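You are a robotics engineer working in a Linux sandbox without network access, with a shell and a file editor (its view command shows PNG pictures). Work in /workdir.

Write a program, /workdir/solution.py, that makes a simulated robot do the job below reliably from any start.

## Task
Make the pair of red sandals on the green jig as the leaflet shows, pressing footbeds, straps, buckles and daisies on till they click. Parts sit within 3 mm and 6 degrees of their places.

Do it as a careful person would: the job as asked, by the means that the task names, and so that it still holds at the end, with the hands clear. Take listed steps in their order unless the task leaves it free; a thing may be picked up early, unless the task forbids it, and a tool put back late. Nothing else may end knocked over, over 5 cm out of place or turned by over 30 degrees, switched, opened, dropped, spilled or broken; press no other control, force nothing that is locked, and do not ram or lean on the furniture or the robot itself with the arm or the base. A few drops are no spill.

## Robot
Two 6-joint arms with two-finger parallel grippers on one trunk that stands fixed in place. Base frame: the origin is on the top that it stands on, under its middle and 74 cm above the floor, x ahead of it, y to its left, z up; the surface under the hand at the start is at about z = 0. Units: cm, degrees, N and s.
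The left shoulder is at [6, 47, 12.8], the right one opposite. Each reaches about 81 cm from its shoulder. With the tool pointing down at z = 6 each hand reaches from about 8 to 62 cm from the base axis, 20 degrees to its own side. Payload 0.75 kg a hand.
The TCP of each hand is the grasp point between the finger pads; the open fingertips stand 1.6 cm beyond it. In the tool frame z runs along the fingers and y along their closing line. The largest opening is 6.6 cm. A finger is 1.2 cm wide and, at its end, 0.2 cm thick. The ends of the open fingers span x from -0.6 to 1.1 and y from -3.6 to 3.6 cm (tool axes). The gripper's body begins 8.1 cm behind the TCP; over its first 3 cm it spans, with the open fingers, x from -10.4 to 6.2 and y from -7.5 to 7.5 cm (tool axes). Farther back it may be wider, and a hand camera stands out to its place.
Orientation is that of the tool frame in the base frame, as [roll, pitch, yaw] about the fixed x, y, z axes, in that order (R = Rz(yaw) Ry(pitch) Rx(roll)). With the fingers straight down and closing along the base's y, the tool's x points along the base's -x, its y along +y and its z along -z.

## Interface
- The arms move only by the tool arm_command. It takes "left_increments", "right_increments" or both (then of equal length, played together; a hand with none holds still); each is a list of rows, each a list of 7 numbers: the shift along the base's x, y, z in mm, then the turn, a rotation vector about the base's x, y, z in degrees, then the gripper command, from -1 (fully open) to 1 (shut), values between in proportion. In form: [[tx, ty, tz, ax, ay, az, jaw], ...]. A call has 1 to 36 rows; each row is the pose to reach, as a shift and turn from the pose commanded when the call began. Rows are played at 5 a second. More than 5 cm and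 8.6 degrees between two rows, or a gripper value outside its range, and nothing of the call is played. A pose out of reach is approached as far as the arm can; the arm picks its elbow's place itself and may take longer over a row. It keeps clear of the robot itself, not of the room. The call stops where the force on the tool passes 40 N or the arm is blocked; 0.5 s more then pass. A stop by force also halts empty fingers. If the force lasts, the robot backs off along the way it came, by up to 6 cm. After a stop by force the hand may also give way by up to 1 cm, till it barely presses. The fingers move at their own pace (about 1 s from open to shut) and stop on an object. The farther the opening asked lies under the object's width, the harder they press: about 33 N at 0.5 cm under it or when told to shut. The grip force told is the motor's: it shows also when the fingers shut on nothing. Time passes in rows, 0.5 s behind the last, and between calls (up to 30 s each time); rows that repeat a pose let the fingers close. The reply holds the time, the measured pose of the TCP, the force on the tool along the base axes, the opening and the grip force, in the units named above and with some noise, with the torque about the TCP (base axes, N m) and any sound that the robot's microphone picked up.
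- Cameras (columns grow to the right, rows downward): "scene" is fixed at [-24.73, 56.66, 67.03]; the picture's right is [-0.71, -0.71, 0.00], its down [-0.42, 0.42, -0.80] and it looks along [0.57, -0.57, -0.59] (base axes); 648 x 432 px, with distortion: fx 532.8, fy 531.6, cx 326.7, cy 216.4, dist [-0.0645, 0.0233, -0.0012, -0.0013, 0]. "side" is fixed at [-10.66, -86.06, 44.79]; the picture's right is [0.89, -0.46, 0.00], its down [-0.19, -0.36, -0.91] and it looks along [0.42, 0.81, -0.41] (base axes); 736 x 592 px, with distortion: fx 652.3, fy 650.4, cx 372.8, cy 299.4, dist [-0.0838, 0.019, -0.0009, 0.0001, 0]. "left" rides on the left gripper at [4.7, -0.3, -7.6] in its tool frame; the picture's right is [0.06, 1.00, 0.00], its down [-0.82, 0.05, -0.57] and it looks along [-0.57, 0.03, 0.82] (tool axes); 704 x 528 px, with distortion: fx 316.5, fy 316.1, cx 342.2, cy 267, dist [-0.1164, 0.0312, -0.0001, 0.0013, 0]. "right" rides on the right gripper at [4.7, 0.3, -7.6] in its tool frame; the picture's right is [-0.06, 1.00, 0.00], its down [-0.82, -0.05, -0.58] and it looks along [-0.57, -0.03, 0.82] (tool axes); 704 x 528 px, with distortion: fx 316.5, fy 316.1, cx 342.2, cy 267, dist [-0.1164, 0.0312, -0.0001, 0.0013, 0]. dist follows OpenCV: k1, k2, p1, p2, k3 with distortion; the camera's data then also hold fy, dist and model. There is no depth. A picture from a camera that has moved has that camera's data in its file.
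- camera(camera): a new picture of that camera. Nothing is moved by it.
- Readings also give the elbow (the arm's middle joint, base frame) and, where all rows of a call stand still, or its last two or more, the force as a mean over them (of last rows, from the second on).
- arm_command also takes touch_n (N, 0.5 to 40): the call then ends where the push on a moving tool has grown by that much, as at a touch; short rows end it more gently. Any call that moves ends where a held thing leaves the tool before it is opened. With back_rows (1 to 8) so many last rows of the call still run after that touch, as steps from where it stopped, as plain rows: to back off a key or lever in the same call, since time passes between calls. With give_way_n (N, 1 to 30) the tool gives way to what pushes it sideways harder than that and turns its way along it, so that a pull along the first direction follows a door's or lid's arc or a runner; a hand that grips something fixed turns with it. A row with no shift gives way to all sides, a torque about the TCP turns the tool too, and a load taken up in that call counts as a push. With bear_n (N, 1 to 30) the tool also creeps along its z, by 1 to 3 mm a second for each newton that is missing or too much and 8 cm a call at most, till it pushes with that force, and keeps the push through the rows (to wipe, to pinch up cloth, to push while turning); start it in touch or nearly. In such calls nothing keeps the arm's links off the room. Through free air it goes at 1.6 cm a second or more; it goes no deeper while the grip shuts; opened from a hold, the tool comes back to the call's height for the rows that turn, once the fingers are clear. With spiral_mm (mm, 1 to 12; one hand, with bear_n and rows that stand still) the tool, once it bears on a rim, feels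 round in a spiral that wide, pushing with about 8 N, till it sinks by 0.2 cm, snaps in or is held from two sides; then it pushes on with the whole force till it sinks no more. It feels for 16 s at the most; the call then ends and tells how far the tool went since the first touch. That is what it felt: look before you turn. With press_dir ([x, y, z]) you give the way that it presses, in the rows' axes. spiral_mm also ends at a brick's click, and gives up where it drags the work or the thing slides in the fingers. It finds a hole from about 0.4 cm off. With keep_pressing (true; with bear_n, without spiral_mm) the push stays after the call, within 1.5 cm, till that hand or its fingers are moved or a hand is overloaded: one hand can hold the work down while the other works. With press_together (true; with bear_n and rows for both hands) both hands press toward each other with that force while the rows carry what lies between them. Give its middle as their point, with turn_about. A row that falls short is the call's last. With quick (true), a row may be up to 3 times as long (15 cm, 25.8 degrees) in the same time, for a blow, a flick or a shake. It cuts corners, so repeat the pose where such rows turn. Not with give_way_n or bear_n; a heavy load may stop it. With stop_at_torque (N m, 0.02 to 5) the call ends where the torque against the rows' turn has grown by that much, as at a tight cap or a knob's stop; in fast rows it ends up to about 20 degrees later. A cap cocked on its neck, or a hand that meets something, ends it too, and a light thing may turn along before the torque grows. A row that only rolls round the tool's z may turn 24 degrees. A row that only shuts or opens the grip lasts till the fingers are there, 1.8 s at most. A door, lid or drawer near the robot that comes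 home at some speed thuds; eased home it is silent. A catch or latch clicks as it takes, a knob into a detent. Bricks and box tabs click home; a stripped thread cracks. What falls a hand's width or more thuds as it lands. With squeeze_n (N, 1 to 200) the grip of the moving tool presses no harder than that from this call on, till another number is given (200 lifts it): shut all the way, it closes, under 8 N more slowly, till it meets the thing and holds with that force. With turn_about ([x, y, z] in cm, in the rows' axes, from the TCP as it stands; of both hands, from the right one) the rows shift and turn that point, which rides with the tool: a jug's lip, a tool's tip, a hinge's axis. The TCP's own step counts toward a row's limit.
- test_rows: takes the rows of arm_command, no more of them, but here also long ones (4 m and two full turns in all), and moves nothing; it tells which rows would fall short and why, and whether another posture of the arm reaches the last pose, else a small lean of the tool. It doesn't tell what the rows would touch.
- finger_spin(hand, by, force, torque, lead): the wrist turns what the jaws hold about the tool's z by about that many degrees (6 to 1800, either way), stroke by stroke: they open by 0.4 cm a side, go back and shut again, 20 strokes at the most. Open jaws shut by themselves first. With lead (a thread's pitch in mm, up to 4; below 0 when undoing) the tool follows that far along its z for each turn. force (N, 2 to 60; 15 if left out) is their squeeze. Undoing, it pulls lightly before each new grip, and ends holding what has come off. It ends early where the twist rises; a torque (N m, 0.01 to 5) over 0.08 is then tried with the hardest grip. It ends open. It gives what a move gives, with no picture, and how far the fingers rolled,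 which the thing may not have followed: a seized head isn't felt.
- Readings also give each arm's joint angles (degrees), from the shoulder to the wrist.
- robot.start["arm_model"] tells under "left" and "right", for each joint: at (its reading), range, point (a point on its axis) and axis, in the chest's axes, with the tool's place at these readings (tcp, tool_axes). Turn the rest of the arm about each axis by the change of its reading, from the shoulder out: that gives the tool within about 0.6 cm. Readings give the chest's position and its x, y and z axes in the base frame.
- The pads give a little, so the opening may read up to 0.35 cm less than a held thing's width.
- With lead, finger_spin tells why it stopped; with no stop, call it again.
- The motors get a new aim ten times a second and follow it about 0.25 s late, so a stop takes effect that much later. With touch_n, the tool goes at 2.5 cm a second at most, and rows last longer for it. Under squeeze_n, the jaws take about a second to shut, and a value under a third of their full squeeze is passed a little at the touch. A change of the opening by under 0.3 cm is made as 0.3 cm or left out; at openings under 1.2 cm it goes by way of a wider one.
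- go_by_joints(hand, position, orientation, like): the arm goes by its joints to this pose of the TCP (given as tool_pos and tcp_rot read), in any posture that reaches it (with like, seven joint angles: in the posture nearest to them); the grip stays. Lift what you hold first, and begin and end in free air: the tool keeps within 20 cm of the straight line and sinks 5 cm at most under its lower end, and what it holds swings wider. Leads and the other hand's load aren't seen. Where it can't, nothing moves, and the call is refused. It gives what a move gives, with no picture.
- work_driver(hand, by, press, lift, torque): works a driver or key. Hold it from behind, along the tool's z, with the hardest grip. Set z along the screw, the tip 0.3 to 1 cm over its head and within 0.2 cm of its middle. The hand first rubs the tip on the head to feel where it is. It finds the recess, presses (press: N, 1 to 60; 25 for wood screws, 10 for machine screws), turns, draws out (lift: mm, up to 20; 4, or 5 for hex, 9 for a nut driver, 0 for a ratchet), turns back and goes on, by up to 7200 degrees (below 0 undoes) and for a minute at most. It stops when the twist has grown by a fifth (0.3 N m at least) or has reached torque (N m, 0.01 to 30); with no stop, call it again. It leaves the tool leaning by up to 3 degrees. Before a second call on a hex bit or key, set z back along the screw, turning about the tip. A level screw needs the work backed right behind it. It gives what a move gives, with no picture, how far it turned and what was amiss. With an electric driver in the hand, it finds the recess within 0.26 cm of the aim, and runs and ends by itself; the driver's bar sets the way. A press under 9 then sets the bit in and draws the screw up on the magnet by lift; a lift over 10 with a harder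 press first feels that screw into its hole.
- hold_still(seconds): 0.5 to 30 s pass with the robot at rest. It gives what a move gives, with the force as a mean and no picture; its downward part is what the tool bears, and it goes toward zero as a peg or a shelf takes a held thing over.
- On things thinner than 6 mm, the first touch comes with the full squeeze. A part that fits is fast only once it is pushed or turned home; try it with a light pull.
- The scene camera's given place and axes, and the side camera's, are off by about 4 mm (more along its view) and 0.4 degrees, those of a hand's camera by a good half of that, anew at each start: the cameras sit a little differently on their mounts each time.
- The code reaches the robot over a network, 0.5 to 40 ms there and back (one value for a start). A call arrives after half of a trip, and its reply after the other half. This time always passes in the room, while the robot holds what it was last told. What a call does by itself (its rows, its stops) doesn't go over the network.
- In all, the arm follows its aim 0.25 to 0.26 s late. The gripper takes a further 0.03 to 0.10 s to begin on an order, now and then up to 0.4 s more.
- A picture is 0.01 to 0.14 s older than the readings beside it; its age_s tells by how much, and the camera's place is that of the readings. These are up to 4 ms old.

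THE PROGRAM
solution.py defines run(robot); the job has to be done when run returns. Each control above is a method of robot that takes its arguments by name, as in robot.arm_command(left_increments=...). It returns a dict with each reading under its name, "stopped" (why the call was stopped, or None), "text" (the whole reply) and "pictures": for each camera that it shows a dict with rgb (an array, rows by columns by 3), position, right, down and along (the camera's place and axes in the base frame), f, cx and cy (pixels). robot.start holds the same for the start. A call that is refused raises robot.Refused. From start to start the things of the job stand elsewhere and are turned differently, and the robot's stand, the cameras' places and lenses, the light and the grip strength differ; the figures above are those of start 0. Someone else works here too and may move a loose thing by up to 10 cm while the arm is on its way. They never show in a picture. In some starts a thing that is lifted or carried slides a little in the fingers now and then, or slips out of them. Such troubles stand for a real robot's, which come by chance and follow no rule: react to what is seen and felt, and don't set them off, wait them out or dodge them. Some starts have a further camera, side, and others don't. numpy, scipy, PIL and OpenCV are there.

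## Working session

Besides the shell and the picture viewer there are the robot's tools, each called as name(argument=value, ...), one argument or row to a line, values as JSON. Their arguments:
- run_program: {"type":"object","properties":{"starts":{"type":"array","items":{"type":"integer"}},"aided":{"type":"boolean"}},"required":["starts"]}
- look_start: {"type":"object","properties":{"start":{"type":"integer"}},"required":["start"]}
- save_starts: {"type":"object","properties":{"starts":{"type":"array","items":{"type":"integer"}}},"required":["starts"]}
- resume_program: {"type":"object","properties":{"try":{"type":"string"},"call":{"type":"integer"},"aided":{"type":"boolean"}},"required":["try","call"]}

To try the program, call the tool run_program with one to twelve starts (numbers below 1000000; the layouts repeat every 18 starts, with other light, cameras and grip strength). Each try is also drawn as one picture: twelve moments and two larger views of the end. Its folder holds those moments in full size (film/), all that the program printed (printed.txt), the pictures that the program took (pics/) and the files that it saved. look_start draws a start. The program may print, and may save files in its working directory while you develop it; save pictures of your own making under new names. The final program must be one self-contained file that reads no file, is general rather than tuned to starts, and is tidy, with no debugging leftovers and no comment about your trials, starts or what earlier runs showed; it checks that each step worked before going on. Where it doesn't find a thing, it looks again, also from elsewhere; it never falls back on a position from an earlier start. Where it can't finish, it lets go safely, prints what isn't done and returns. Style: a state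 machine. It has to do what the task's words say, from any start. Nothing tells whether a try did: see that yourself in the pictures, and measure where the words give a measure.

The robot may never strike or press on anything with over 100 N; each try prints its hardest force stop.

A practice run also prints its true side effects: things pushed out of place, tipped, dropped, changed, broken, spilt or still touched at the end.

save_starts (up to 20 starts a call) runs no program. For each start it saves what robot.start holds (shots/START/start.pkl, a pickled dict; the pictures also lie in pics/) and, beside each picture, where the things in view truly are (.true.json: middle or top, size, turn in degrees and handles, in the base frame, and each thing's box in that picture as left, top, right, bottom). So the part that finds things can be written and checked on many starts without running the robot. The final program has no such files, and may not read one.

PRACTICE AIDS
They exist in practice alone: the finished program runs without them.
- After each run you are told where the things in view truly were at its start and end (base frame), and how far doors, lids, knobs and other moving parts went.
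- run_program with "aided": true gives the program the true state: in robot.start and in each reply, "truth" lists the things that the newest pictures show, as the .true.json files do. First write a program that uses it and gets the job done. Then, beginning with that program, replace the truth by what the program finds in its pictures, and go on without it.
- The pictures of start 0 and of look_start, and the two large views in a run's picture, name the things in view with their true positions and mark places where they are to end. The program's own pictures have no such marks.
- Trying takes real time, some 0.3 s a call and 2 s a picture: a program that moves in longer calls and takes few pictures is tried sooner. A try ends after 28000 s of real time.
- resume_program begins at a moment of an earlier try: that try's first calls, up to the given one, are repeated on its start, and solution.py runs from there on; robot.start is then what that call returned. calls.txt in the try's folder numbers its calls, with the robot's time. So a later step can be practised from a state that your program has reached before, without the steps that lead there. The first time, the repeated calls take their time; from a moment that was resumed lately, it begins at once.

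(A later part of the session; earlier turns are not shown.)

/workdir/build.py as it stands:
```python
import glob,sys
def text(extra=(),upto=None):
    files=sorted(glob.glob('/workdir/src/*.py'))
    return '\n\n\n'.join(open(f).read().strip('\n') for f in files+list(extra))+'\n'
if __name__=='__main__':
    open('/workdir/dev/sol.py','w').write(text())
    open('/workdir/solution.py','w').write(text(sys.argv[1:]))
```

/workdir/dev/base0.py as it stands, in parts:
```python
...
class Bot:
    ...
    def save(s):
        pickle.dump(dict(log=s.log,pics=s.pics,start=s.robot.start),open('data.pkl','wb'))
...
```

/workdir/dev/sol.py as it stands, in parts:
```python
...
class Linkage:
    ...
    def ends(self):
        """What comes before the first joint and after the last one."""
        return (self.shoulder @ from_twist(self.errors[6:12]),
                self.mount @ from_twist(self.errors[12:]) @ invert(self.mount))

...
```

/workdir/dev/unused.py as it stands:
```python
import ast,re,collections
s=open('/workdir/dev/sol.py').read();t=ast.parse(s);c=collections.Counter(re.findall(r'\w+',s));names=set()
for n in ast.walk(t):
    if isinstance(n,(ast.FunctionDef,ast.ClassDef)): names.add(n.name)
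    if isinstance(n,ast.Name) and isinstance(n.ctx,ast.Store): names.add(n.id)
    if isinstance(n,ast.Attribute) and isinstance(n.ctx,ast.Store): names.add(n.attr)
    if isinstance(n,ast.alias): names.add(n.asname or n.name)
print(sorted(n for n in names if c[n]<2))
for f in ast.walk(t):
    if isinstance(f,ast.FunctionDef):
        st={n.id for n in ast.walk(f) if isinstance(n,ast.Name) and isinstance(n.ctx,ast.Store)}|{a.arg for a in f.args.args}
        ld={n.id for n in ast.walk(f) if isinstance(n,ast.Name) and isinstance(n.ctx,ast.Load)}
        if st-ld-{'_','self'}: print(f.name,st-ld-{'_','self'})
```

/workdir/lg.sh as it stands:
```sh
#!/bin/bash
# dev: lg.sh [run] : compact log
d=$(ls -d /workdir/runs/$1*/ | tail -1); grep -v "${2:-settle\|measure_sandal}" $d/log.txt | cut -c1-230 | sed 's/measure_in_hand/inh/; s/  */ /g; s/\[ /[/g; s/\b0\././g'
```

resume_program(
  try="044_start416",
  call=676,
  aided=true,
)

```text
start 416: the program ran to its end; ended at 1133 s after 111 calls; force stops 0; side effects: none; picture: runs/045_start416/film.png
truly, at the start (base frame, cm): sandal jig middle [30.4, 5.0, 1.3], turned -90.0 degrees; left child outsole middle [35.2, 24.0, 2.3], turned -90.0 degrees; right child outsole middle [35.2, -14.0, 2.3], turned -90.0 degrees; left child footbed middle [35.2, 33.7, 2.4], turned -90.0 degrees; heel strap middle [21.5, 23.7, 3.1], turned 107.0 degrees; left instep strap middle [20.6, 29.4, 1.9], turned -19.0 degrees; buckle middle [18.7, 37.8, 1.2], turned -94.0 degrees; left toe strap middle [22.0, 46.1, 1.3], turned -132.0 degrees; daisy button middle [33.2, 43.2, 1.3], turned 102.0 degrees; right child footbed middle [35.2, -23.7, 2.4], turned -90.0 degrees; heel strap middle [19.4, -12.1, 3.1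], turned -171.0 degrees; right instep strap middle [21.9, -19.5, 1.9], turned 91.0 degrees; buckle middle [39.7, -35.3, 1.1], turned 56.0 degrees; right toe strap middle [0.4, -24.3, 0.8], turned -89.0 degrees; daisy button middle [44.0, -31.1, 1.3], turned -107.0 degrees; sandal leaflet middle [56.5, 5.0, 13.3], turned -90.0 degrees
truly, at the end (base frame, cm): sandal jig middle [30.4, 5.0, 1.3], turned -90.0 degrees; left child outsole middle [30.6, 10.5, 2.6], turned -90.0 degrees; right child outsole middle [30.6, -0.5, 2.6], turned -91.0 degrees; left child footbed middle [30.6, 10.5, 3.7], turned -90.0 degrees; heel strap middle [24.5, 10.5, 5.7], turned -90.0 degrees; left instep strap middle [30.1, 10.6, 6.1], turned -90.0 degrees; buckle middle [30.1, 10.9, 8.7], turned 91.0 degrees; left toe strap middle [34.2, 10.5, 5.6], turned -90.0 degrees; daisy button middle [33.2, 43.2, 1.3], turned 102.0 degrees; right child footbed middle [30.6, -0.5, 3.7], turned -90.0 degrees; heel strap middle [24.5, -0.5, 5.7], turned -90.0 degrees; right instep strap middle [30.1, -0.6, 6.1], turned -90.0 degrees; buckle middle [39.7, -35.3, 1.1], turned 56.0 degrees; right toe strap middle [34.2, -0.5, 5.5], turned -90.0 degrees; daisy button middle [44.0, -31.1, 1.3], turned -107.0 degrees; left sandal board middle [31.0, 32.5, 0.8], turned -90.0 degrees
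Not done: right buckle, left daisy, right daisy
```

```bash
cd /workdir && ls runs | tail -1; ./lg.sh $(ls runs | tail -1) | cut -c1-170 | head -20
```

```text
045_start416
[676] examine left buckle
 examine .95 f0.88 true [18.7, 37.8, 1.2] y-94.0 t0 me [19.09 37.84 1.27] y85 t0
 choose_step left w2.4 tilt 22>22 True
 measure_load .97 [.17 . -.18 -.02 -.15 -.18] o2.31
 measure_load .96 [.09 -. .12 -.5 -.14 -.14] o2.31
 measure_load .94 [.1 -.01 .09 -.55 -.06 -.28] o2.27
 push [.08 -.03 .44] 4:9/.43 7:12/.42 10:15/.31 [.05 .15] SNAP
 inspect .87 [-.06 . . 1.42 -.93 1.81] sandal [-.13 -.12 .11] true [30.1, 10.9, 8.7] y91.0 t0 me [30.23 10.8 8.73] y-90 t0
end 787 1133.2 cpu 7 MB 270 missing ['right buckle', 'left daisy', 'right daisy']
```

```bash
cd /workdir && python build.py && python dev/unused.py; awk 'length>120' solution.py | wc -l; grep -n "open(\|pickle\|truth" solution.py; cp solution.py sol_v3.py; python -m pyflakes solution.py 2>&1 | head
```

```text
[]
0
python3.13: No module named pyflakes
```

run_program(
  starts=[9006,9007,9008,9009,9030,9052],
)

```text
start 9006: the program ran to its end; ended at 1264 s after 852 calls; force stops 0; side effects: none; picture: runs/046_start9006/film.png
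truly, at the start (base frame, cm): sandal jig middle [35.5, -5.0, 1.3], turned -90.0 degrees; left child outsole middle [40.0, 12.1, 2.3], turned -93.0 degrees; right child outsole middle [40.2, -24.0, 2.3], turned -90.0 degrees; left child footbed middle [39.2, 24.6, 2.4], turned -92.0 degrees; heel strap middle [24.8, 15.5, 3.1], turned -92.0 degrees; left instep strap middle [27.2, 24.0, 1.9], turned -112.0 degrees; buckle middle [47.0, 31.1, 1.2], turned 27.0 degrees; left toe strap middle [25.8, 32.8, 2.9], turned -92.0 degrees; daisy button middle [47.1, 36.1, 1.0], turned -29.0 degrees; right child footbed middle [39.0, -33.0, 2.4], turned 101.0 degrees; heel strap middle [26.2, -24.0, 3.1], turned -90.0 degrees; right instep strap middle [25.0, -32.2, 1.9], turned -56.0 degrees; buckle middle [33.5, -42.0, 1.2], turned -90.0 degrees; right toe strap middle [20.1, -41.9, 1.3], turned 178.0 degrees; daisy button middle [48.9, -44.0, 1.3], turned -103.0 degrees; left sandal board middle [35.0, 23.6, 0.8], turned -92.0 degrees
truly, at the end (base frame, cm): sandal jig middle [35.4, -5.0, 1.3], turned -90.0 degrees; left child outsole middle [35.7, 0.6, 2.6], turned -90.0 degrees; right child outsole middle [35.6, -10.5, 2.6], turned -91.0 degrees; left child footbed middle [35.7, 0.6, 3.7], turned -90.0 degrees; heel strap middle [29.6, 0.6, 5.7], turned -89.0 degrees; left instep strap middle [35.2, 0.7, 6.1], turned -90.0 degrees; buckle middle [35.2, 1.0, 8.7], turned 89.0 degrees; left toe strap middle [39.3, 0.5, 5.6], turned -90.0 degrees; daisy button middle [39.3, 0.8, 7.7], turned 91.0 degrees; right child footbed middle [35.6, -10.5, 3.7], turned -91.0 degrees; heel strap middle [29.5, -10.4, 5.7], turned -91.0 degrees; right instep strap middle [35.1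, -10.6, 6.1], turned -91.0 degrees; buckle middle [35.1, -10.9, 8.7], turned 90.0 degrees; right toe strap middle [39.2, -10.5, 5.5], turned -91.0 degrees; daisy button middle [39.2, -10.8, 7.7], turned -46.0 degrees; right sandal board middle [36.0, -32.5, 0.8], turned -90.0 degrees
Both sandals are made.

start 9007: the program ran to its end; ended at 1297 s after 850 calls; force stops 0; side effects: none; picture: runs/046_start9007/film.png
truly, at the start (base frame, cm): sandal jig middle [35.4, 0.0, 1.3], turned -90.0 degrees; left child outsole middle [40.2, 17.9, 2.3], turned -89.0 degrees; right child outsole middle [40.2, -19.0, 2.3], turned -90.0 degrees; left child footbed middle [40.0, 27.6, 2.4], turned -89.0 degrees; heel strap middle [26.2, 17.6, 3.1], turned -89.0 degrees; left instep strap middle [25.9, 24.7, 1.9], turned 53.0 degrees; buckle middle [43.7, 34.2, 1.2], turned 134.0 degrees; left toe strap middle [22.3, 34.3, 1.5], turned 172.0 degrees; daisy button middle [40.7, 39.7, 0.9], turned 14.0 degrees; right child footbed middle [40.2, -28.7, 2.4], turned -90.0 degrees; heel strap middle [23.3, -16.7, 2.7], turned 66.0 degrees; right instep strap middle [26.5, -27.5, 3.4], turned -90.0 degrees; buckle middle [41.1, -36.1, 1.2], turned 19.0 degrees; right toe strap middle [16.8, -32.4, 0.8], turned 76.0 degrees; daisy button middle [51.2, -35.6, 1.0], turned 85.0 degrees; right sandal board middle [36.0, -27.5, 0.8], turned -90.0 degrees
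truly, at the end (base frame, cm): sandal jig middle [35.4, 0.0, 1.3], turned -90.0 degrees; left child outsole middle [35.7, 5.5, 2.6], turned -89.0 degrees; right child outsole middle [35.6, -5.6, 2.6], turned -90.0 degrees; left child footbed middle [35.7, 5.5, 3.7], turned -89.0 degrees; heel strap middle [29.6, 5.4, 5.7], turned -89.0 degrees; left instep strap middle [35.2, 5.6, 6.1], turned -89.0 degrees; buckle middle [35.2, 5.9, 8.7], turned -91.0 degrees; left toe strap middle [39.3, 5.5, 5.6], turned -90.0 degrees; daisy button middle [39.3, 5.8, 7.7], turned 136.0 degrees; right child footbed middle [35.6, -5.6, 3.7], turned -90.0 degrees; heel strap middle [29.5, -5.6, 5.7], turned -90.0 degrees; right instep strap middle [35.1, -5.6, 6.1], turned -90.0 degrees; buckle middle [35.1, -5.9, 8.7], turned -88.0 degrees; right toe strap middle [39.2, -5.5, 5.5], turned -90.0 degrees; daisy button middle [39.2, -5.8, 7.7], turned -135.0 degrees; right sandal board middle [36.0, -27.5, 0.8], turned -90.0 degrees
Both sandals are made.

start 9008: the program ran to its end; ended at 1444 s after 949 calls; force stops 0; side effects: none; picture: runs/046_start9008/film.png
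truly, at the start (base frame, cm): sandal jig middle [35.4, 0.0, 1.3], turned -90.0 degrees; left child outsole middle [40.2, 19.0, 2.3], turned -90.0 degrees; right child outsole middle [40.2, -20.8, 2.3], turned -93.0 degrees; left child footbed middle [40.2, 28.7, 2.4], turned -90.0 degrees; heel strap middle [26.2, 19.0, 3.1], turned -90.0 degrees; left instep strap middle [26.5, 27.5, 3.4], turned -90.0 degrees; buckle middle [28.5, 39.1, 1.2], turned 52.0 degrees; left toe strap middle [39.8, 40.8, 1.3], turned -119.0 degrees; daisy button middle [50.7, 37.6, 0.9], turned 61.0 degrees; right child footbed middle [39.7, -30.4, 2.4], turned -93.0 degrees; heel strap middle [26.2, -20.1, 3.1], turned -93.0 degrees; right instep strap middle [25.3, -31.7, 1.9], turned -106.0 degrees; buckle middle [48.9, -38.4, 1.2], turned -27.0 degrees; right toe strap middle [22.7, -39.2, 1.6], turned 17.0 degrees; daisy button middle [34.2, -37.8, 1.3], turned -149.0 degrees; left sandal board middle [36.0, 27.5, 0.8], turned -90.0 degrees
truly, at the end (base frame, cm): sandal jig middle [35.4, 0.0, 1.3], turned -90.0 degrees; left child outsole middle [35.6, 5.5, 2.6], turned -89.0 degrees; right child outsole middle [35.7, -5.5, 2.6], turned -90.0 degrees; left child footbed middle [35.6, 5.5, 3.7], turned -89.0 degrees; heel strap middle [29.5, 5.4, 5.7], turned -89.0 degrees; left instep strap middle [35.1, 5.6, 6.1], turned -89.0 degrees; buckle middle [35.1, 5.9, 8.7], turned 90.0 degrees; left toe strap middle [39.2, 5.5, 5.6], turned -89.0 degrees; daisy button middle [39.2, 5.8, 7.7], turned -45.0 degrees; right child footbed middle [35.7, -5.5, 3.7], turned -90.0 degrees; heel strap middle [29.5, -5.6, 5.7], turned -90.0 degrees; right instep strap middle [35.1, -5.6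, 6.1], turned -90.0 degrees; buckle middle [35.1, -5.9, 8.7], turned -89.0 degrees; right toe strap middle [39.2, -5.5, 5.5], turned -90.0 degrees; daisy button middle [39.2, -5.8, 7.7], turned 1.0 degrees; right sandal board middle [35.6, -29.1, 0.8], turned -93.0 degrees
left daisy: no way to take it
left daisy: it is not seen in the fingers
left daisy: no place for it as it is held
left daisy: it has shifted in the fingers
Both sandals are made.

start 9009: the program ran to its end; ended at 1239 s after 861 calls; force stops 0; side effects: none; picture: runs/046_start9009/film.png
truly, at the start (base frame, cm): sandal jig middle [30.4, 5.0, 1.3], turned -90.0 degrees; left child outsole middle [35.2, 24.0, 2.3], turned -90.0 degrees; right child outsole middle [35.2, -14.0, 2.3], turned -90.0 degrees; left child footbed middle [36.2, 35.7, 2.4], turned 99.0 degrees; heel strap middle [21.2, 24.0, 3.1], turned -90.0 degrees; left instep strap middle [21.5, 32.5, 3.4], turned -90.0 degrees; buckle middle [17.6, 39.0, 1.2], turned -50.0 degrees; left toe strap middle [35.8, 46.4, 1.3], turned 131.0 degrees; daisy button middle [40.5, 43.5, 1.3], turned 129.0 degrees; right child footbed middle [35.2, -23.7, 2.4], turned -90.0 degrees; heel strap middle [21.2, -14.0, 3.1], turned -90.0 degrees; right instep strap middle [21.5, -22.5, 3.4], turned -90.0 degrees; buckle middle [42.0, -31.8, 1.2], turned -48.0 degrees; right toe strap middle [17.0, -33.4, 1.1], turned -63.0 degrees; daisy button middle [17.9, -20.5, 1.3], turned 76.0 degrees; right sandal board middle [31.0, -22.5, 0.8], turned -90.0 degrees
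truly, at the end (base frame, cm): sandal jig middle [30.5, 5.0, 1.3], turned -90.0 degrees; left child outsole middle [30.9, 10.5, 2.6], turned -90.0 degrees; right child outsole middle [30.8, -0.6, 2.6], turned -89.0 degrees; left child footbed middle [30.9, 10.5, 3.7], turned -90.0 degrees; heel strap middle [24.8, 10.5, 5.7], turned -91.0 degrees; left instep strap middle [30.4, 10.6, 6.1], turned -91.0 degrees; buckle middle [30.4, 10.9, 8.7], turned 89.0 degrees; left toe strap middle [34.5, 10.4, 5.6], turned -90.0 degrees; daisy button middle [34.5, 10.7, 7.7], turned -90.0 degrees; right child footbed middle [30.8, -0.6, 3.7], turned -89.0 degrees; heel strap middle [24.7, -0.8, 5.7], turned -88.0 degrees; right instep strap middle [30.3, -0.7, 6.1], turned -89.0 degrees; buckle middle [30.3, -1.0, 8.7], turned -87.0 degrees; right toe strap middle [34.4, -0.5, 5.5], turned -88.0 degrees; daisy button middle [34.4, -0.8, 7.7], turned -178.0 degrees; left sandal board middle [31.0, 32.5, 0.8], turned -90.0 degrees
Both sandals are made.

start 9030: the program ran to its end; ended at 1279 s after 840 calls; force stops 0; side effects: none; picture: runs/046_start9030/film.png
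truly, at the start (base frame, cm): sandal jig middle [31.8, -6.2, 1.3], turned 173.0 degrees; left child outsole middle [40.2, 14.0, 2.3], turned -90.0 degrees; right child outsole middle [40.2, -24.0, 2.3], turned -90.0 degrees; left child footbed middle [40.2, 23.7, 2.4], turned -90.0 degrees; heel strap middle [26.7, 9.5, 2.9], turned -109.0 degrees; left instep strap middle [26.5, 22.5, 3.4], turned -90.0 degrees; buckle middle [22.5, 34.9, 1.2], turned 104.0 degrees; left toe strap middle [28.0, 31.9, 1.6], turned -33.0 degrees; daisy button middle [22.5, 25.8, 1.3], turned -47.0 degrees; right child footbed middle [40.2, -33.7, 2.4], turned -90.0 degrees; heel strap middle [26.2, -24.0, 3.1], turned -90.0 degrees; right instep strap middle [26.5, -32.5, 3.4], turned -90.0 degrees; buckle middle [41.0, -42.2, 1.2], turned -46.0 degrees; right toe strap middle [6.8, -32.2, 0.8], turned -124.0 degrees; daisy button middle [22.4, -45.7, 0.9], turned -65.0 degrees; right sandal board middle [36.0, -32.5, 0.8], turned -90.0 degrees
truly, at the end (base frame, cm): sandal jig middle [31.8, -6.1, 1.3], turned 173.0 degrees; left child outsole middle [37.1, -7.1, 2.6], turned 173.0 degrees; right child outsole middle [26.4, -5.8, 2.6], turned 173.0 degrees; left child footbed middle [37.1, -7.1, 3.7], turned 173.0 degrees; heel strap middle [37.9, -1.0, 5.7], turned 173.0 degrees; left instep strap middle [37.3, -6.6, 6.1], turned 173.0 degrees; buckle middle [37.6, -6.6, 8.7], turned 172.0 degrees; left toe strap middle [36.7, -10.6, 5.6], turned 173.0 degrees; daisy button middle [37.0, -10.6, 7.7], turned 38.0 degrees; right child footbed middle [26.4, -5.8, 3.7], turned 173.0 degrees; heel strap middle [27.1, 0.2, 5.7], turned 173.0 degrees; right instep strap middle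 [26.4, -5.3, 6.1], turned 174.0 degrees; buckle middle [26.1, -5.3, 8.7], turned 174.0 degrees; right toe strap middle [26.0, -9.4, 5.5], turned 173.0 degrees; daisy button middle [25.7, -9.4, 7.7], turned -141.0 degrees; right sandal board middle [36.0, -32.5, 0.8], turned -90.0 degrees
Both sandals are made.

start 9052: the program ran to its end; ended at 1604 s after 1013 calls; force stops 0; side effects: none; picture: runs/046_start9052/film.png
truly, at the start (base frame, cm): sandal jig middle [34.3, 1.4, 1.3], turned 85.0 degrees; left child outsole middle [40.2, 19.0, 2.3], turned -90.0 degrees; right child outsole middle [40.2, -19.0, 2.3], turned -90.0 degrees; left child footbed middle [40.2, 28.7, 2.4], turned -90.0 degrees; heel strap middle [24.8, 19.4, 3.1], turned -1.0 degrees; left instep strap middle [26.5, 27.5, 3.4], turned -90.0 degrees; buckle middle [38.2, 37.3, 1.2], turned -92.0 degrees; left toe strap middle [22.7, 34.2, 1.6], turned -86.0 degrees; daisy button middle [44.3, 38.7, 1.3], turned 114.0 degrees; right child footbed middle [40.2, -28.7, 2.4], turned -90.0 degrees; heel strap middle [25.4, -16.6, 2.9], turned -43.0 degrees; right instep strap middle [26.5, -27.5, 3.4], turned -90.0 degrees; buckle middle [47.0, -39.8, 1.2], turned 44.0 degrees; right toe strap middle [22.5, -38.3, 1.5], turned -165.0 degrees; daisy button middle [22.6, -24.2, 1.3], turned 35.0 degrees; right sandal board middle [36.0, -27.5, 0.8], turned -90.0 degrees
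truly, at the end (base frame, cm): sandal jig middle [34.3, 1.4, 1.3], turned 85.0 degrees; left child outsole middle [33.5, -4.0, 2.6], turned 85.0 degrees; right child outsole middle [34.5, 6.9, 2.6], turned 84.0 degrees; left child footbed middle [33.5, -4.0, 3.7], turned 86.0 degrees; heel strap middle [39.6, -4.5, 5.7], turned 86.0 degrees; left instep strap middle [34.0, -4.2, 6.1], turned 86.0 degrees; buckle middle [34.0, -4.5, 8.7], turned 85.0 degrees; left toe strap middle [29.9, -3.7, 5.6], turned 85.0 degrees; daisy button middle [29.9, -4.0, 7.7], turned 40.0 degrees; right child footbed middle [34.4, 6.9, 3.7], turned 84.0 degrees; heel strap middle [40.5, 6.3, 5.7], turned 84.0 degrees; right instep strap middle [35.0, 6.9, 6.1], turned 85.0 degrees; buckle middle [35.0, 7.2, 8.7], turned -95.0 degrees; right toe strap middle [30.9, 7.2, 5.5], turned 84.0 degrees; daisy button middle [30.9, 7.5, 7.7], turned -95.0 degrees; left sandal board middle [36.3, 27.6, 0.8], turned -91.0 degrees
left buckle: it is not where it was
left daisy: it is not seen in the fingers
left daisy: it has shifted in the fingers
right daisy: no place for it as it is held
Both sandals are made.
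```

```bash
cd /workdir && cmp solution.py sol_v3.py && wc -l solution.py && ls | head -80
```

```text
2084 solution.py
build.py
dev
go.py
lg.sh
pics
runs
shots
sol_v2.py
sol_v3.py
solution.py
src
src_v1
start0
tmp
tools.py
```

run_program(
  starts=[9010,9011,9013,9020,9032,9035],
)

```text
start 9010: the program ran to its end; ended at 1189 s after 793 calls; force stops 0; side effects: none; picture: runs/047_start9010/film.png
truly, at the start (base frame, cm): sandal jig middle [30.4, 5.0, 1.3], turned -90.0 degrees; left child outsole middle [35.2, 24.0, 2.3], turned -90.0 degrees; right child outsole middle [35.2, -14.0, 2.3], turned -90.0 degrees; left child footbed middle [35.2, 33.7, 2.4], turned -90.0 degrees; heel strap middle [21.2, 24.0, 3.1], turned -90.0 degrees; left instep strap middle [21.9, 35.2, 1.9], turned 157.0 degrees; buckle middle [39.5, 41.4, 1.2], turned 91.0 degrees; left toe strap middle [24.4, 46.1, 1.4], turned 104.0 degrees; daisy button middle [43.0, 44.0, 1.3], turned -93.0 degrees; right child footbed middle [35.2, -23.7, 2.4], turned -90.0 degrees; heel strap middle [20.1, -13.5, 3.1], turned -70.0 degrees; right instep strap middle [21.5, -22.5, 3.4], turned -90.0 degrees; buckle middle [28.1, -35.9, 0.9], turned 81.0 degrees; right toe strap middle [15.1, -29.3, 0.9], turned 84.0 degrees; daisy button middle [41.6, -32.0, 1.3], turned -39.0 degrees; left sandal board middle [31.0, 32.5, 0.8], turned -90.0 degrees
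truly, at the end (base frame, cm): sandal jig middle [30.4, 5.0, 1.3], turned -90.0 degrees; left child outsole middle [30.7, 10.5, 2.6], turned -89.0 degrees; right child outsole middle [30.7, -0.6, 2.6], turned -90.0 degrees; left child footbed middle [30.7, 10.5, 3.7], turned -90.0 degrees; heel strap middle [24.6, 10.5, 5.7], turned -89.0 degrees; left instep strap middle [30.2, 10.6, 6.1], turned -89.0 degrees; buckle middle [30.2, 10.9, 8.7], turned -91.0 degrees; left toe strap middle [34.3, 10.5, 5.6], turned -90.0 degrees; daisy button middle [34.3, 10.8, 7.7], turned 43.0 degrees; right child footbed middle [30.7, -0.6, 3.7], turned -89.0 degrees; heel strap middle [24.6, -0.7, 5.7], turned -89.0 degrees; right instep strap middle [30.2, -0.7, 6.1], turned -89.0 degrees; buckle middle [30.2, -1.0, 8.7], turned -88.0 degrees; right toe strap middle [34.3, -0.5, 5.5], turned -89.0 degrees; daisy button middle [34.3, -0.8, 7.7], turned 136.0 degrees; left sandal board middle [31.0, 32.5, 0.8], turned -90.0 degrees
Both sandals are made.

start 9011: the program ran to its end; ended at 1231 s after 821 calls; force stops 0; side effects: none; picture: runs/047_start9011/film.png
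truly, at the start (base frame, cm): sandal jig middle [30.4, 5.0, 1.3], turned -90.0 degrees; left child outsole middle [34.8, 24.5, 2.3], turned -91.0 degrees; right child outsole middle [35.2, -14.0, 2.3], turned -90.0 degrees; left child footbed middle [34.9, 34.2, 2.4], turned -91.0 degrees; heel strap middle [20.8, 24.7, 3.1], turned -91.0 degrees; left instep strap middle [21.2, 33.2, 3.4], turned -91.0 degrees; buckle middle [28.0, 46.0, 1.0], turned -92.0 degrees; left toe strap middle [37.7, 41.4, 1.6], turned -40.0 degrees; daisy button middle [43.9, 44.6, 1.3], turned 115.0 degrees; right child footbed middle [35.2, -23.7, 2.4], turned -90.0 degrees; heel strap middle [21.2, -14.0, 3.1], turned -90.0 degrees; right instep strap middle [22.2, -21.1, 1.9], turned -42.0 degrees; buckle middle [30.0, -35.7, 0.9], turned 13.0 degrees; right toe strap middle [9.7, -29.5, 0.8], turned 103.0 degrees; daisy button middle [36.2, -36.0, 0.5], turned 83.0 degrees; left sandal board middle [30.7, 33.0, 0.8], turned -91.0 degrees
truly, at the end (base frame, cm): sandal jig middle [30.4, 5.0, 1.3], turned -90.0 degrees; left child outsole middle [30.8, 10.6, 2.6], turned -90.0 degrees; right child outsole middle [30.6, -0.5, 2.6], turned -90.0 degrees; left child footbed middle [30.8, 10.6, 3.7], turned -91.0 degrees; heel strap middle [24.6, 10.7, 5.7], turned -91.0 degrees; left instep strap middle [30.2, 10.7, 6.1], turned -91.0 degrees; buckle middle [30.3, 11.0, 8.7], turned 88.0 degrees; left toe strap middle [34.3, 10.5, 5.6], turned -91.0 degrees; daisy button middle [34.3, 10.8, 7.7], turned 89.0 degrees; right child footbed middle [30.6, -0.5, 3.7], turned -90.0 degrees; heel strap middle [24.5, -0.5, 5.7], turned -90.0 degrees; right instep strap middle [30.1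, -0.6, 6.1], turned -90.0 degrees; buckle middle [30.1, -0.9, 8.7], turned 89.0 degrees; right toe strap middle [34.2, -0.5, 5.5], turned -90.0 degrees; daisy button middle [34.2, -0.8, 7.7], turned 91.0 degrees; left sandal board middle [30.7, 33.0, 0.8], turned -91.0 degrees
Both sandals are made.

start 9013: the program ran to its end; ended at 1234 s after 832 calls; force stops 0; side effects: none; picture: runs/047_start9013/film.png
truly, at the start (base frame, cm): sandal jig middle [30.4, 5.0, 1.3], turned -90.0 degrees; left child outsole middle [35.2, 24.0, 2.3], turned -90.0 degrees; right child outsole middle [35.2, -16.2, 2.3], turned -91.0 degrees; left child footbed middle [35.2, 33.7, 2.4], turned -90.0 degrees; heel strap middle [20.8, 21.9, 3.1], turned 13.0 degrees; left instep strap middle [21.5, 32.5, 3.4], turned -90.0 degrees; buckle middle [25.0, 44.9, 1.2], turned -152.0 degrees; left toe strap middle [42.0, 40.0, 1.6], turned 178.0 degrees; daisy button middle [17.3, 42.9, 1.3], turned -165.0 degrees; right child footbed middle [35.1, -25.9, 2.4], turned -91.0 degrees; heel strap middle [20.9, -13.6, 3.1], turned 114.0 degrees; right instep strap middle [21.4, -24.6, 3.4], turned -91.0 degrees; buckle middle [40.0, -35.2, 1.2], turned -74.0 degrees; right toe strap middle [16.3, -26.7, 1.4], turned -97.0 degrees; daisy button middle [32.9, -34.4, 1.3], turned 51.0 degrees; sandal leaflet middle [56.5, 5.0, 13.3], turned -90.0 degrees
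truly, at the end (base frame, cm): sandal jig middle [30.4, 5.0, 1.3], turned -90.0 degrees; left child outsole middle [30.7, 10.6, 2.6], turned -90.0 degrees; right child outsole middle [30.7, -0.5, 2.6], turned -90.0 degrees; left child footbed middle [30.7, 10.6, 3.7], turned -90.0 degrees; heel strap middle [24.6, 10.6, 5.7], turned -90.0 degrees; left instep strap middle [30.2, 10.6, 6.1], turned -90.0 degrees; buckle middle [30.2, 10.9, 8.7], turned -91.0 degrees; left toe strap middle [34.3, 10.5, 5.6], turned -91.0 degrees; daisy button middle [34.3, 10.8, 7.7], turned -91.0 degrees; right child footbed middle [30.7, -0.5, 3.7], turned -90.0 degrees; heel strap middle [24.6, -0.5, 5.7], turned -90.0 degrees; right instep strap middle [30.2, -0.6, 6.1], turned -90.0 degrees; buckle middle [30.2, -0.9, 8.7], turned -89.0 degrees; right toe strap middle [34.3, -0.5, 5.5], turned -90.0 degrees; daisy button middle [34.3, -0.8, 7.7], turned 45.0 degrees; left sandal board middle [31.0, 32.6, 0.8], turned -90.0 degrees
left toe strap: it has been moved
Both sandals are made.

start 9020: the program ran to its end; ended at 1323 s after 932 calls; force stops 0; side effects: none; picture: runs/047_start9020/film.png
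truly, at the start (base frame, cm): sandal jig middle [30.4, 5.0, 1.3], turned -90.0 degrees; left child outsole middle [35.2, 24.0, 2.3], turned -90.0 degrees; right child outsole middle [35.2, -14.0, 2.3], turned -90.0 degrees; left child footbed middle [35.2, 33.7, 2.4], turned -90.0 degrees; heel strap middle [21.5, 23.7, 3.1], turned 107.0 degrees; left instep strap middle [20.6, 29.4, 1.9], turned -19.0 degrees; buckle middle [18.7, 37.8, 1.2], turned -94.0 degrees; left toe strap middle [22.0, 46.1, 1.3], turned -132.0 degrees; daisy button middle [33.2, 43.2, 1.3], turned 102.0 degrees; right child footbed middle [35.2, -23.7, 2.4], turned -90.0 degrees; heel strap middle [19.4, -12.1, 3.1], turned -171.0 degrees; right instep strap middle [21.9, -19.5, 1.9], turned 91.0 degrees; buckle middle [39.7, -35.3, 1.1], turned 56.0 degrees; right toe strap middle [0.4, -24.3, 0.8], turned -89.0 degrees; daisy button middle [44.0, -31.1, 1.3], turned -107.0 degrees; right sandal board middle [31.0, -22.5, 0.8], turned -90.0 degrees
truly, at the end (base frame, cm): sandal jig middle [30.4, 5.0, 1.3], turned -90.0 degrees; left child outsole middle [30.7, 10.5, 2.6], turned -90.0 degrees; right child outsole middle [30.6, -0.5, 2.6], turned -91.0 degrees; left child footbed middle [30.7, 10.5, 3.7], turned -90.0 degrees; heel strap middle [24.6, 10.6, 5.7], turned -90.0 degrees; left instep strap middle [30.2, 10.6, 6.1], turned -91.0 degrees; buckle middle [30.2, 10.9, 8.7], turned 90.0 degrees; left toe strap middle [34.3, 10.4, 5.6], turned -91.0 degrees; daisy button middle [34.3, 10.7, 7.7], turned -136.0 degrees; right child footbed middle [30.6, -0.5, 3.7], turned -91.0 degrees; heel strap middle [24.5, -0.5, 5.7], turned -91.0 degrees; right instep strap middle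 [30.1, -0.6, 6.1], turned -91.0 degrees; buckle middle [30.1, -0.9, 8.7], turned -89.0 degrees; right toe strap middle [34.2, -0.5, 5.5], turned -91.0 degrees; daisy button middle [34.2, -0.8, 7.7], turned 45.0 degrees; left sandal board middle [31.1, 32.5, 0.8], turned -90.0 degrees
Both sandals are made.

start 9032: the program ran to its end; ended at 1188 s after 765 calls; force stops 0; side effects: none; picture: runs/047_start9032/film.png
truly, at the start (base frame, cm): sandal jig middle [33.8, -0.8, 1.3], turned 9.0 degrees; left child outsole middle [40.2, 19.0, 2.3], turned -90.0 degrees; right child outsole middle [40.2, -19.0, 2.3], turned -90.0 degrees; left child footbed middle [40.2, 28.7, 2.4], turned -90.0 degrees; heel strap middle [26.2, 19.0, 3.1], turned -90.0 degrees; left instep strap middle [26.4, 25.1, 1.9], turned -9.0 degrees; buckle middle [41.2, 38.7, 1.2], turned 123.0 degrees; left toe strap middle [26.5, 36.3, 2.9], turned -90.0 degrees; daisy button middle [37.2, 36.1, 1.3], turned 160.0 degrees; right child footbed middle [40.2, -28.7, 2.4], turned -90.0 degrees; heel strap middle [26.2, -19.0, 3.1], turned -90.0 degrees; right instep strap middle [26.5, -27.5, 3.4], turned -90.0 degrees; buckle middle [44.7, -34.5, 1.2], turned 167.0 degrees; right toe strap middle [16.8, -34.3, 0.8], turned 82.0 degrees; daisy button middle [53.6, -37.1, 0.5], turned 168.0 degrees; left sandal board middle [36.0, 27.5, 0.8], turned -90.0 degrees
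truly, at the end (base frame, cm): sandal jig middle [33.8, -0.8, 1.3], turned 9.0 degrees; left child outsole middle [28.2, -1.3, 2.6], turned 7.0 degrees; right child outsole middle [39.1, 0.3, 2.6], turned 9.0 degrees; left child footbed middle [28.2, -1.3, 3.7], turned 8.0 degrees; heel strap middle [29.0, -7.3, 5.7], turned 8.0 degrees; left instep strap middle [28.2, -1.8, 6.1], turned 7.0 degrees; buckle middle [27.9, -1.8, 8.7], turned 8.0 degrees; left toe strap middle [27.8, 2.3, 5.6], turned 8.0 degrees; daisy button middle [27.5, 2.3, 7.7], turned -39.0 degrees; right child footbed middle [39.1, 0.3, 3.7], turned 9.0 degrees; heel strap middle [40.1, -5.8, 5.7], turned 9.0 degrees; right instep strap middle [39.3, -0.2, 6.1], turned 9.0 degrees; buckle middle [39.6, -0.2, 8.7], turned 8.0 degrees; right toe strap middle [38.5, 3.8, 5.5], turned 9.0 degrees; daisy button middle [38.8, 3.8, 7.7], turned -172.0 degrees; right sandal board middle [36.0, -27.5, 0.8], turned -90.0 degrees
Both sandals are made.

start 9035: the program ran to its end; ended at 1194 s after 802 calls; force stops 0; side effects: none; picture: runs/047_start9035/film.png
truly, at the start (base frame, cm): sandal jig middle [32.4, -0.2, 1.3], turned -164.0 degrees; left child outsole middle [40.0, 19.7, 2.3], turned -87.0 degrees; right child outsole middle [41.2, -19.5, 2.3], turned -89.0 degrees; left child footbed middle [39.5, 29.4, 2.4], turned -87.0 degrees; heel strap middle [25.2, 19.5, 3.1], turned 93.0 degrees; left instep strap middle [27.4, 25.4, 1.9], turned 11.0 degrees; buckle middle [40.6, 35.3, 1.2], turned -101.0 degrees; left toe strap middle [29.0, 37.7, 1.6], turned 6.0 degrees; daisy button middle [47.0, 39.6, 1.3], turned -59.0 degrees; right child footbed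 middle [40.2, -28.7, 2.4], turned -90.0 degrees; heel strap middle [26.2, -19.0, 3.1], turned -90.0 degrees; right instep strap middle [26.5, -27.5, 3.4], turned -90.0 degrees; buckle middle [21.5, -25.7, 1.0], turned 0.0 degrees; right toe strap middle [25.0, -36.1, 1.6], turned 38.0 degrees; daisy button middle [37.4, -34.3, 1.3], turned 14.0 degrees; right sandal board middle [36.0, -27.5, 0.8], turned -90.0 degrees
truly, at the end (base frame, cm): sandal jig middle [32.4, -0.2, 1.3], turned -164.0 degrees; left child outsole middle [37.7, 1.2, 2.6], turned -165.0 degrees; right child outsole middle [27.2, -2.0, 2.6], turned -164.0 degrees; left child footbed middle [37.7, 1.2, 3.7], turned -165.0 degrees; heel strap middle [36.1, 7.1, 5.7], turned -165.0 degrees; left instep strap middle [37.6, 1.7, 6.1], turned -165.0 degrees; buckle middle [37.9, 1.8, 8.7], turned -164.0 degrees; left toe strap middle [38.6, -2.3, 5.6], turned -165.0 degrees; daisy button middle [38.9, -2.2, 7.7], turned -76.0 degrees; right child footbed middle [27.2, -2.0, 3.7], turned -165.0 degrees; heel strap middle [25.5, 3.9, 5.7], turned -165.0 degrees; right instep strap middle [26.9, -1.5, 6.1], turned -165.0 degrees; buckle middle [26.7, -1.6, 8.7], turned -166.0 degrees; right toe strap middle [28.2, -5.4, 5.5], turned -164.0 degrees; daisy button middle [27.9, -5.5, 7.7], turned 105.0 degrees; left sandal board middle [35.4, 28.0, 0.8], turned -87.0 degrees
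Both sandals are made.
```

View /workdir/runs/047_start9032/film.png

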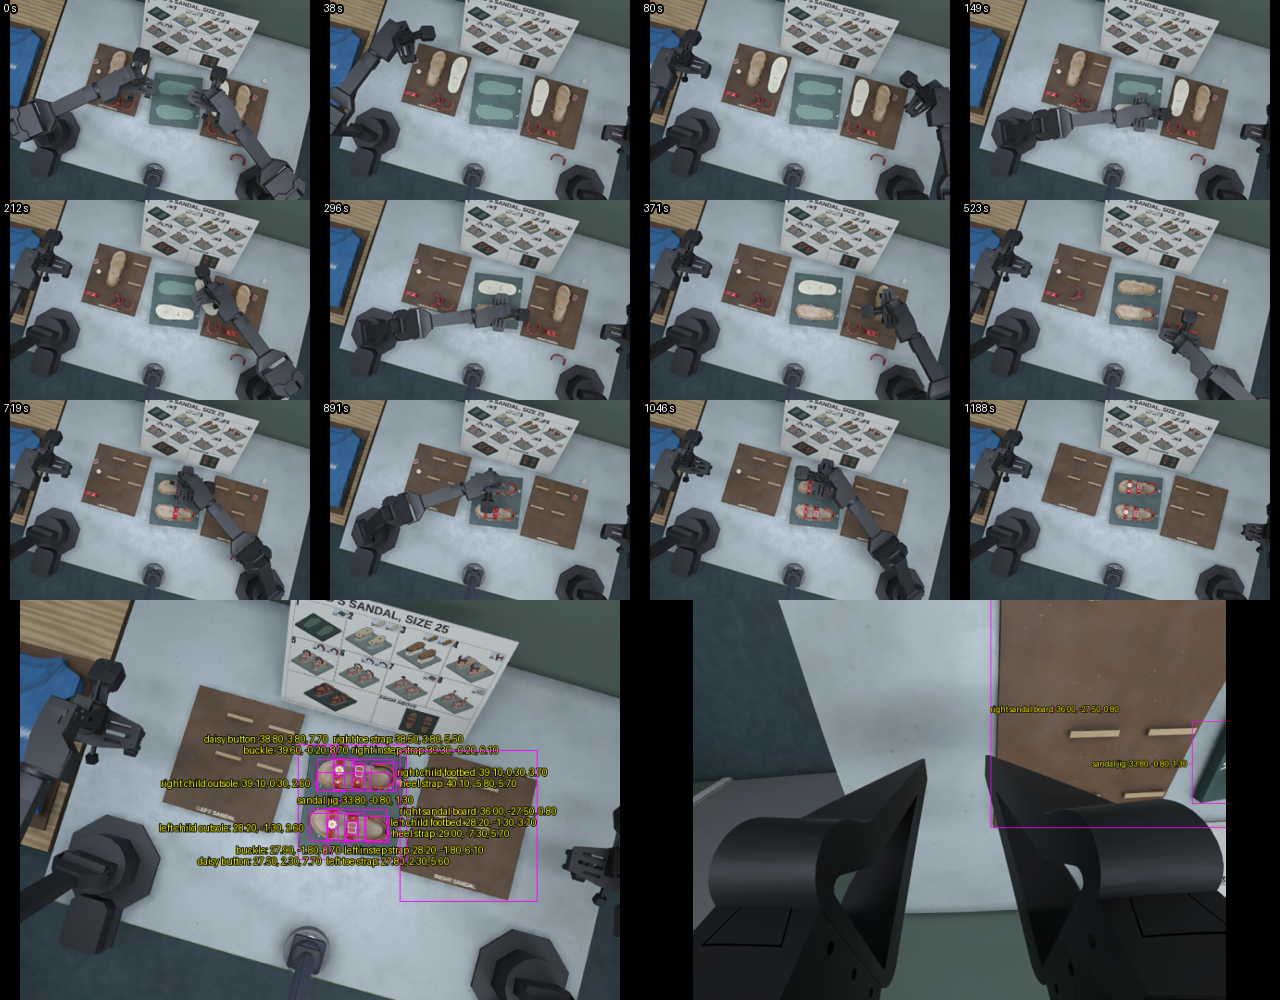

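```bash
cd /workdir && for r in runs/046_* runs/047_*; do echo "== $r"; cat $r/printed.txt | cut -c1-200; done; ls runs/047_start9032 runs/047_start9032/film
```

```text
== runs/046_start9006
Both sandals are made.
== runs/046_start9007
Both sandals are made.
== runs/046_start9008
left daisy: no way to take it
left daisy: it is not seen in the fingers
left daisy: no place for it as it is held
left daisy: it has shifted in the fingers
Both sandals are made.
== runs/046_start9009
Both sandals are made.
== runs/046_start9030
Both sandals are made.
== runs/046_start9052
left buckle: it is not where it was
left daisy: it is not seen in the fingers
left daisy: it has shifted in the fingers
right daisy: no place for it as it is held
Both sandals are made.
== runs/047_start9010
Both sandals are made.
== runs/047_start9011
Both sandals are made.
== runs/047_start9013
left toe strap: it has been moved
Both sandals are made.
== runs/047_start9020
Both sandals are made.
== runs/047_start9032
Both sandals are made.
== runs/047_start9035
Both sandals are made.
runs/047_start9032:
calls.txt
film
film.png
pics
printed.txt
solution.py

runs/047_start9032/film:
00_0s.png
01_38s.png
02_80s.png
03_149s.png
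04_212s.png
05_296s.png
06_371s.png
07_523s.png
08_719s.png
09_891s.png
10_1046s.png
11_1188s.png
```

```bash
cd /workdir; grep -n -E "^[A-Z_]+ *=" src/b_shapes.py src/h_parts.py | cut -c1-170 | head -70
python - <<'E'
import glob, json
from PIL import Image, ImageDraw
rs = sorted(glob.glob('runs/046_*'))+sorted(glob.glob('runs/047_*'))
out = Image.new('RGB',(4*400,3*280))
for i,r in enumerate(rs):
    f = sorted(glob.glob(r+'/film/*.png'))[-1]
    im = Image.open(f).convert('RGB')
    print(r, im.size)
    im = im.resize((400,int(400*im.size[1]/im.size[0])), Image.LANCZOS)
    ImageDraw.Draw(im).text((4,4), r[5:], fill=(255,255,0))
    out.paste(im,((i%4)*400,(i//4)*280))
out.save('tmp/ends.png')
E
```

```text
src/b_shapes.py:5:SOLE = [(-.04, -8.32), (1.53, -7.66), (2.32, -5.81), (2.45, -2.93), (2.59, -.86), (3, 1.89), (3.1, 4.46),
src/b_shapes.py:8:PINS = [(1.61, -8.23), (3.49, 1.87), (2.94, 7.29), (-2.94, 6.3), (-3.58, 1.91), (-1.68, -8.23)]
src/b_shapes.py:9:PEGS = [(.06, -5.23), (.06, 3.55)]
src/b_shapes.py:10:NOTCHES = [(-5.15, -3.88, 2.16, -2.24), (-1.63, .64, 2.23, -2.44), (2.79, 4.47, 2.84, -2.77)]
src/b_shapes.py:11:FOOTPRINT = np.array([-5.48, .27, 1.7])
src/b_shapes.py:12:BOARD_TOP = .8
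src/b_shapes.py:215:STUD_X = -.29
src/b_shapes.py:216:FINGERTIP = [(-3.2, -1.94, 1.76, .49, 2.3), (1.6, -.16, .83, 0, .15)]
src/b_shapes.py:217:FINGER = [(-6.2, -2.6, 2.8, .2, 5.6), (-4.2, -2.3, 2.1, .5, 3.4)] + FINGERTIP
src/h_parts.py:4:LEANS = np.arange(-172.5, 181, 7.5)
src/h_parts.py:56:TUMBLED = [(0, 0), (90, 0), (-90, 0), (0, 90), (0, -90), (180, 0)]
runs/046_start9006 (640, 400)
runs/046_start9007 (640, 400)
runs/046_start9008 (640, 400)
runs/046_start9009 (640, 400)
runs/046_start9030 (640, 400)
runs/046_start9052 (640, 400)
runs/047_start9010 (640, 400)
runs/047_start9011 (640, 400)
runs/047_start9013 (640, 400)
runs/047_start9020 (640, 400)
runs/047_start9032 (640, 400)
runs/047_start9035 (640, 400)
```

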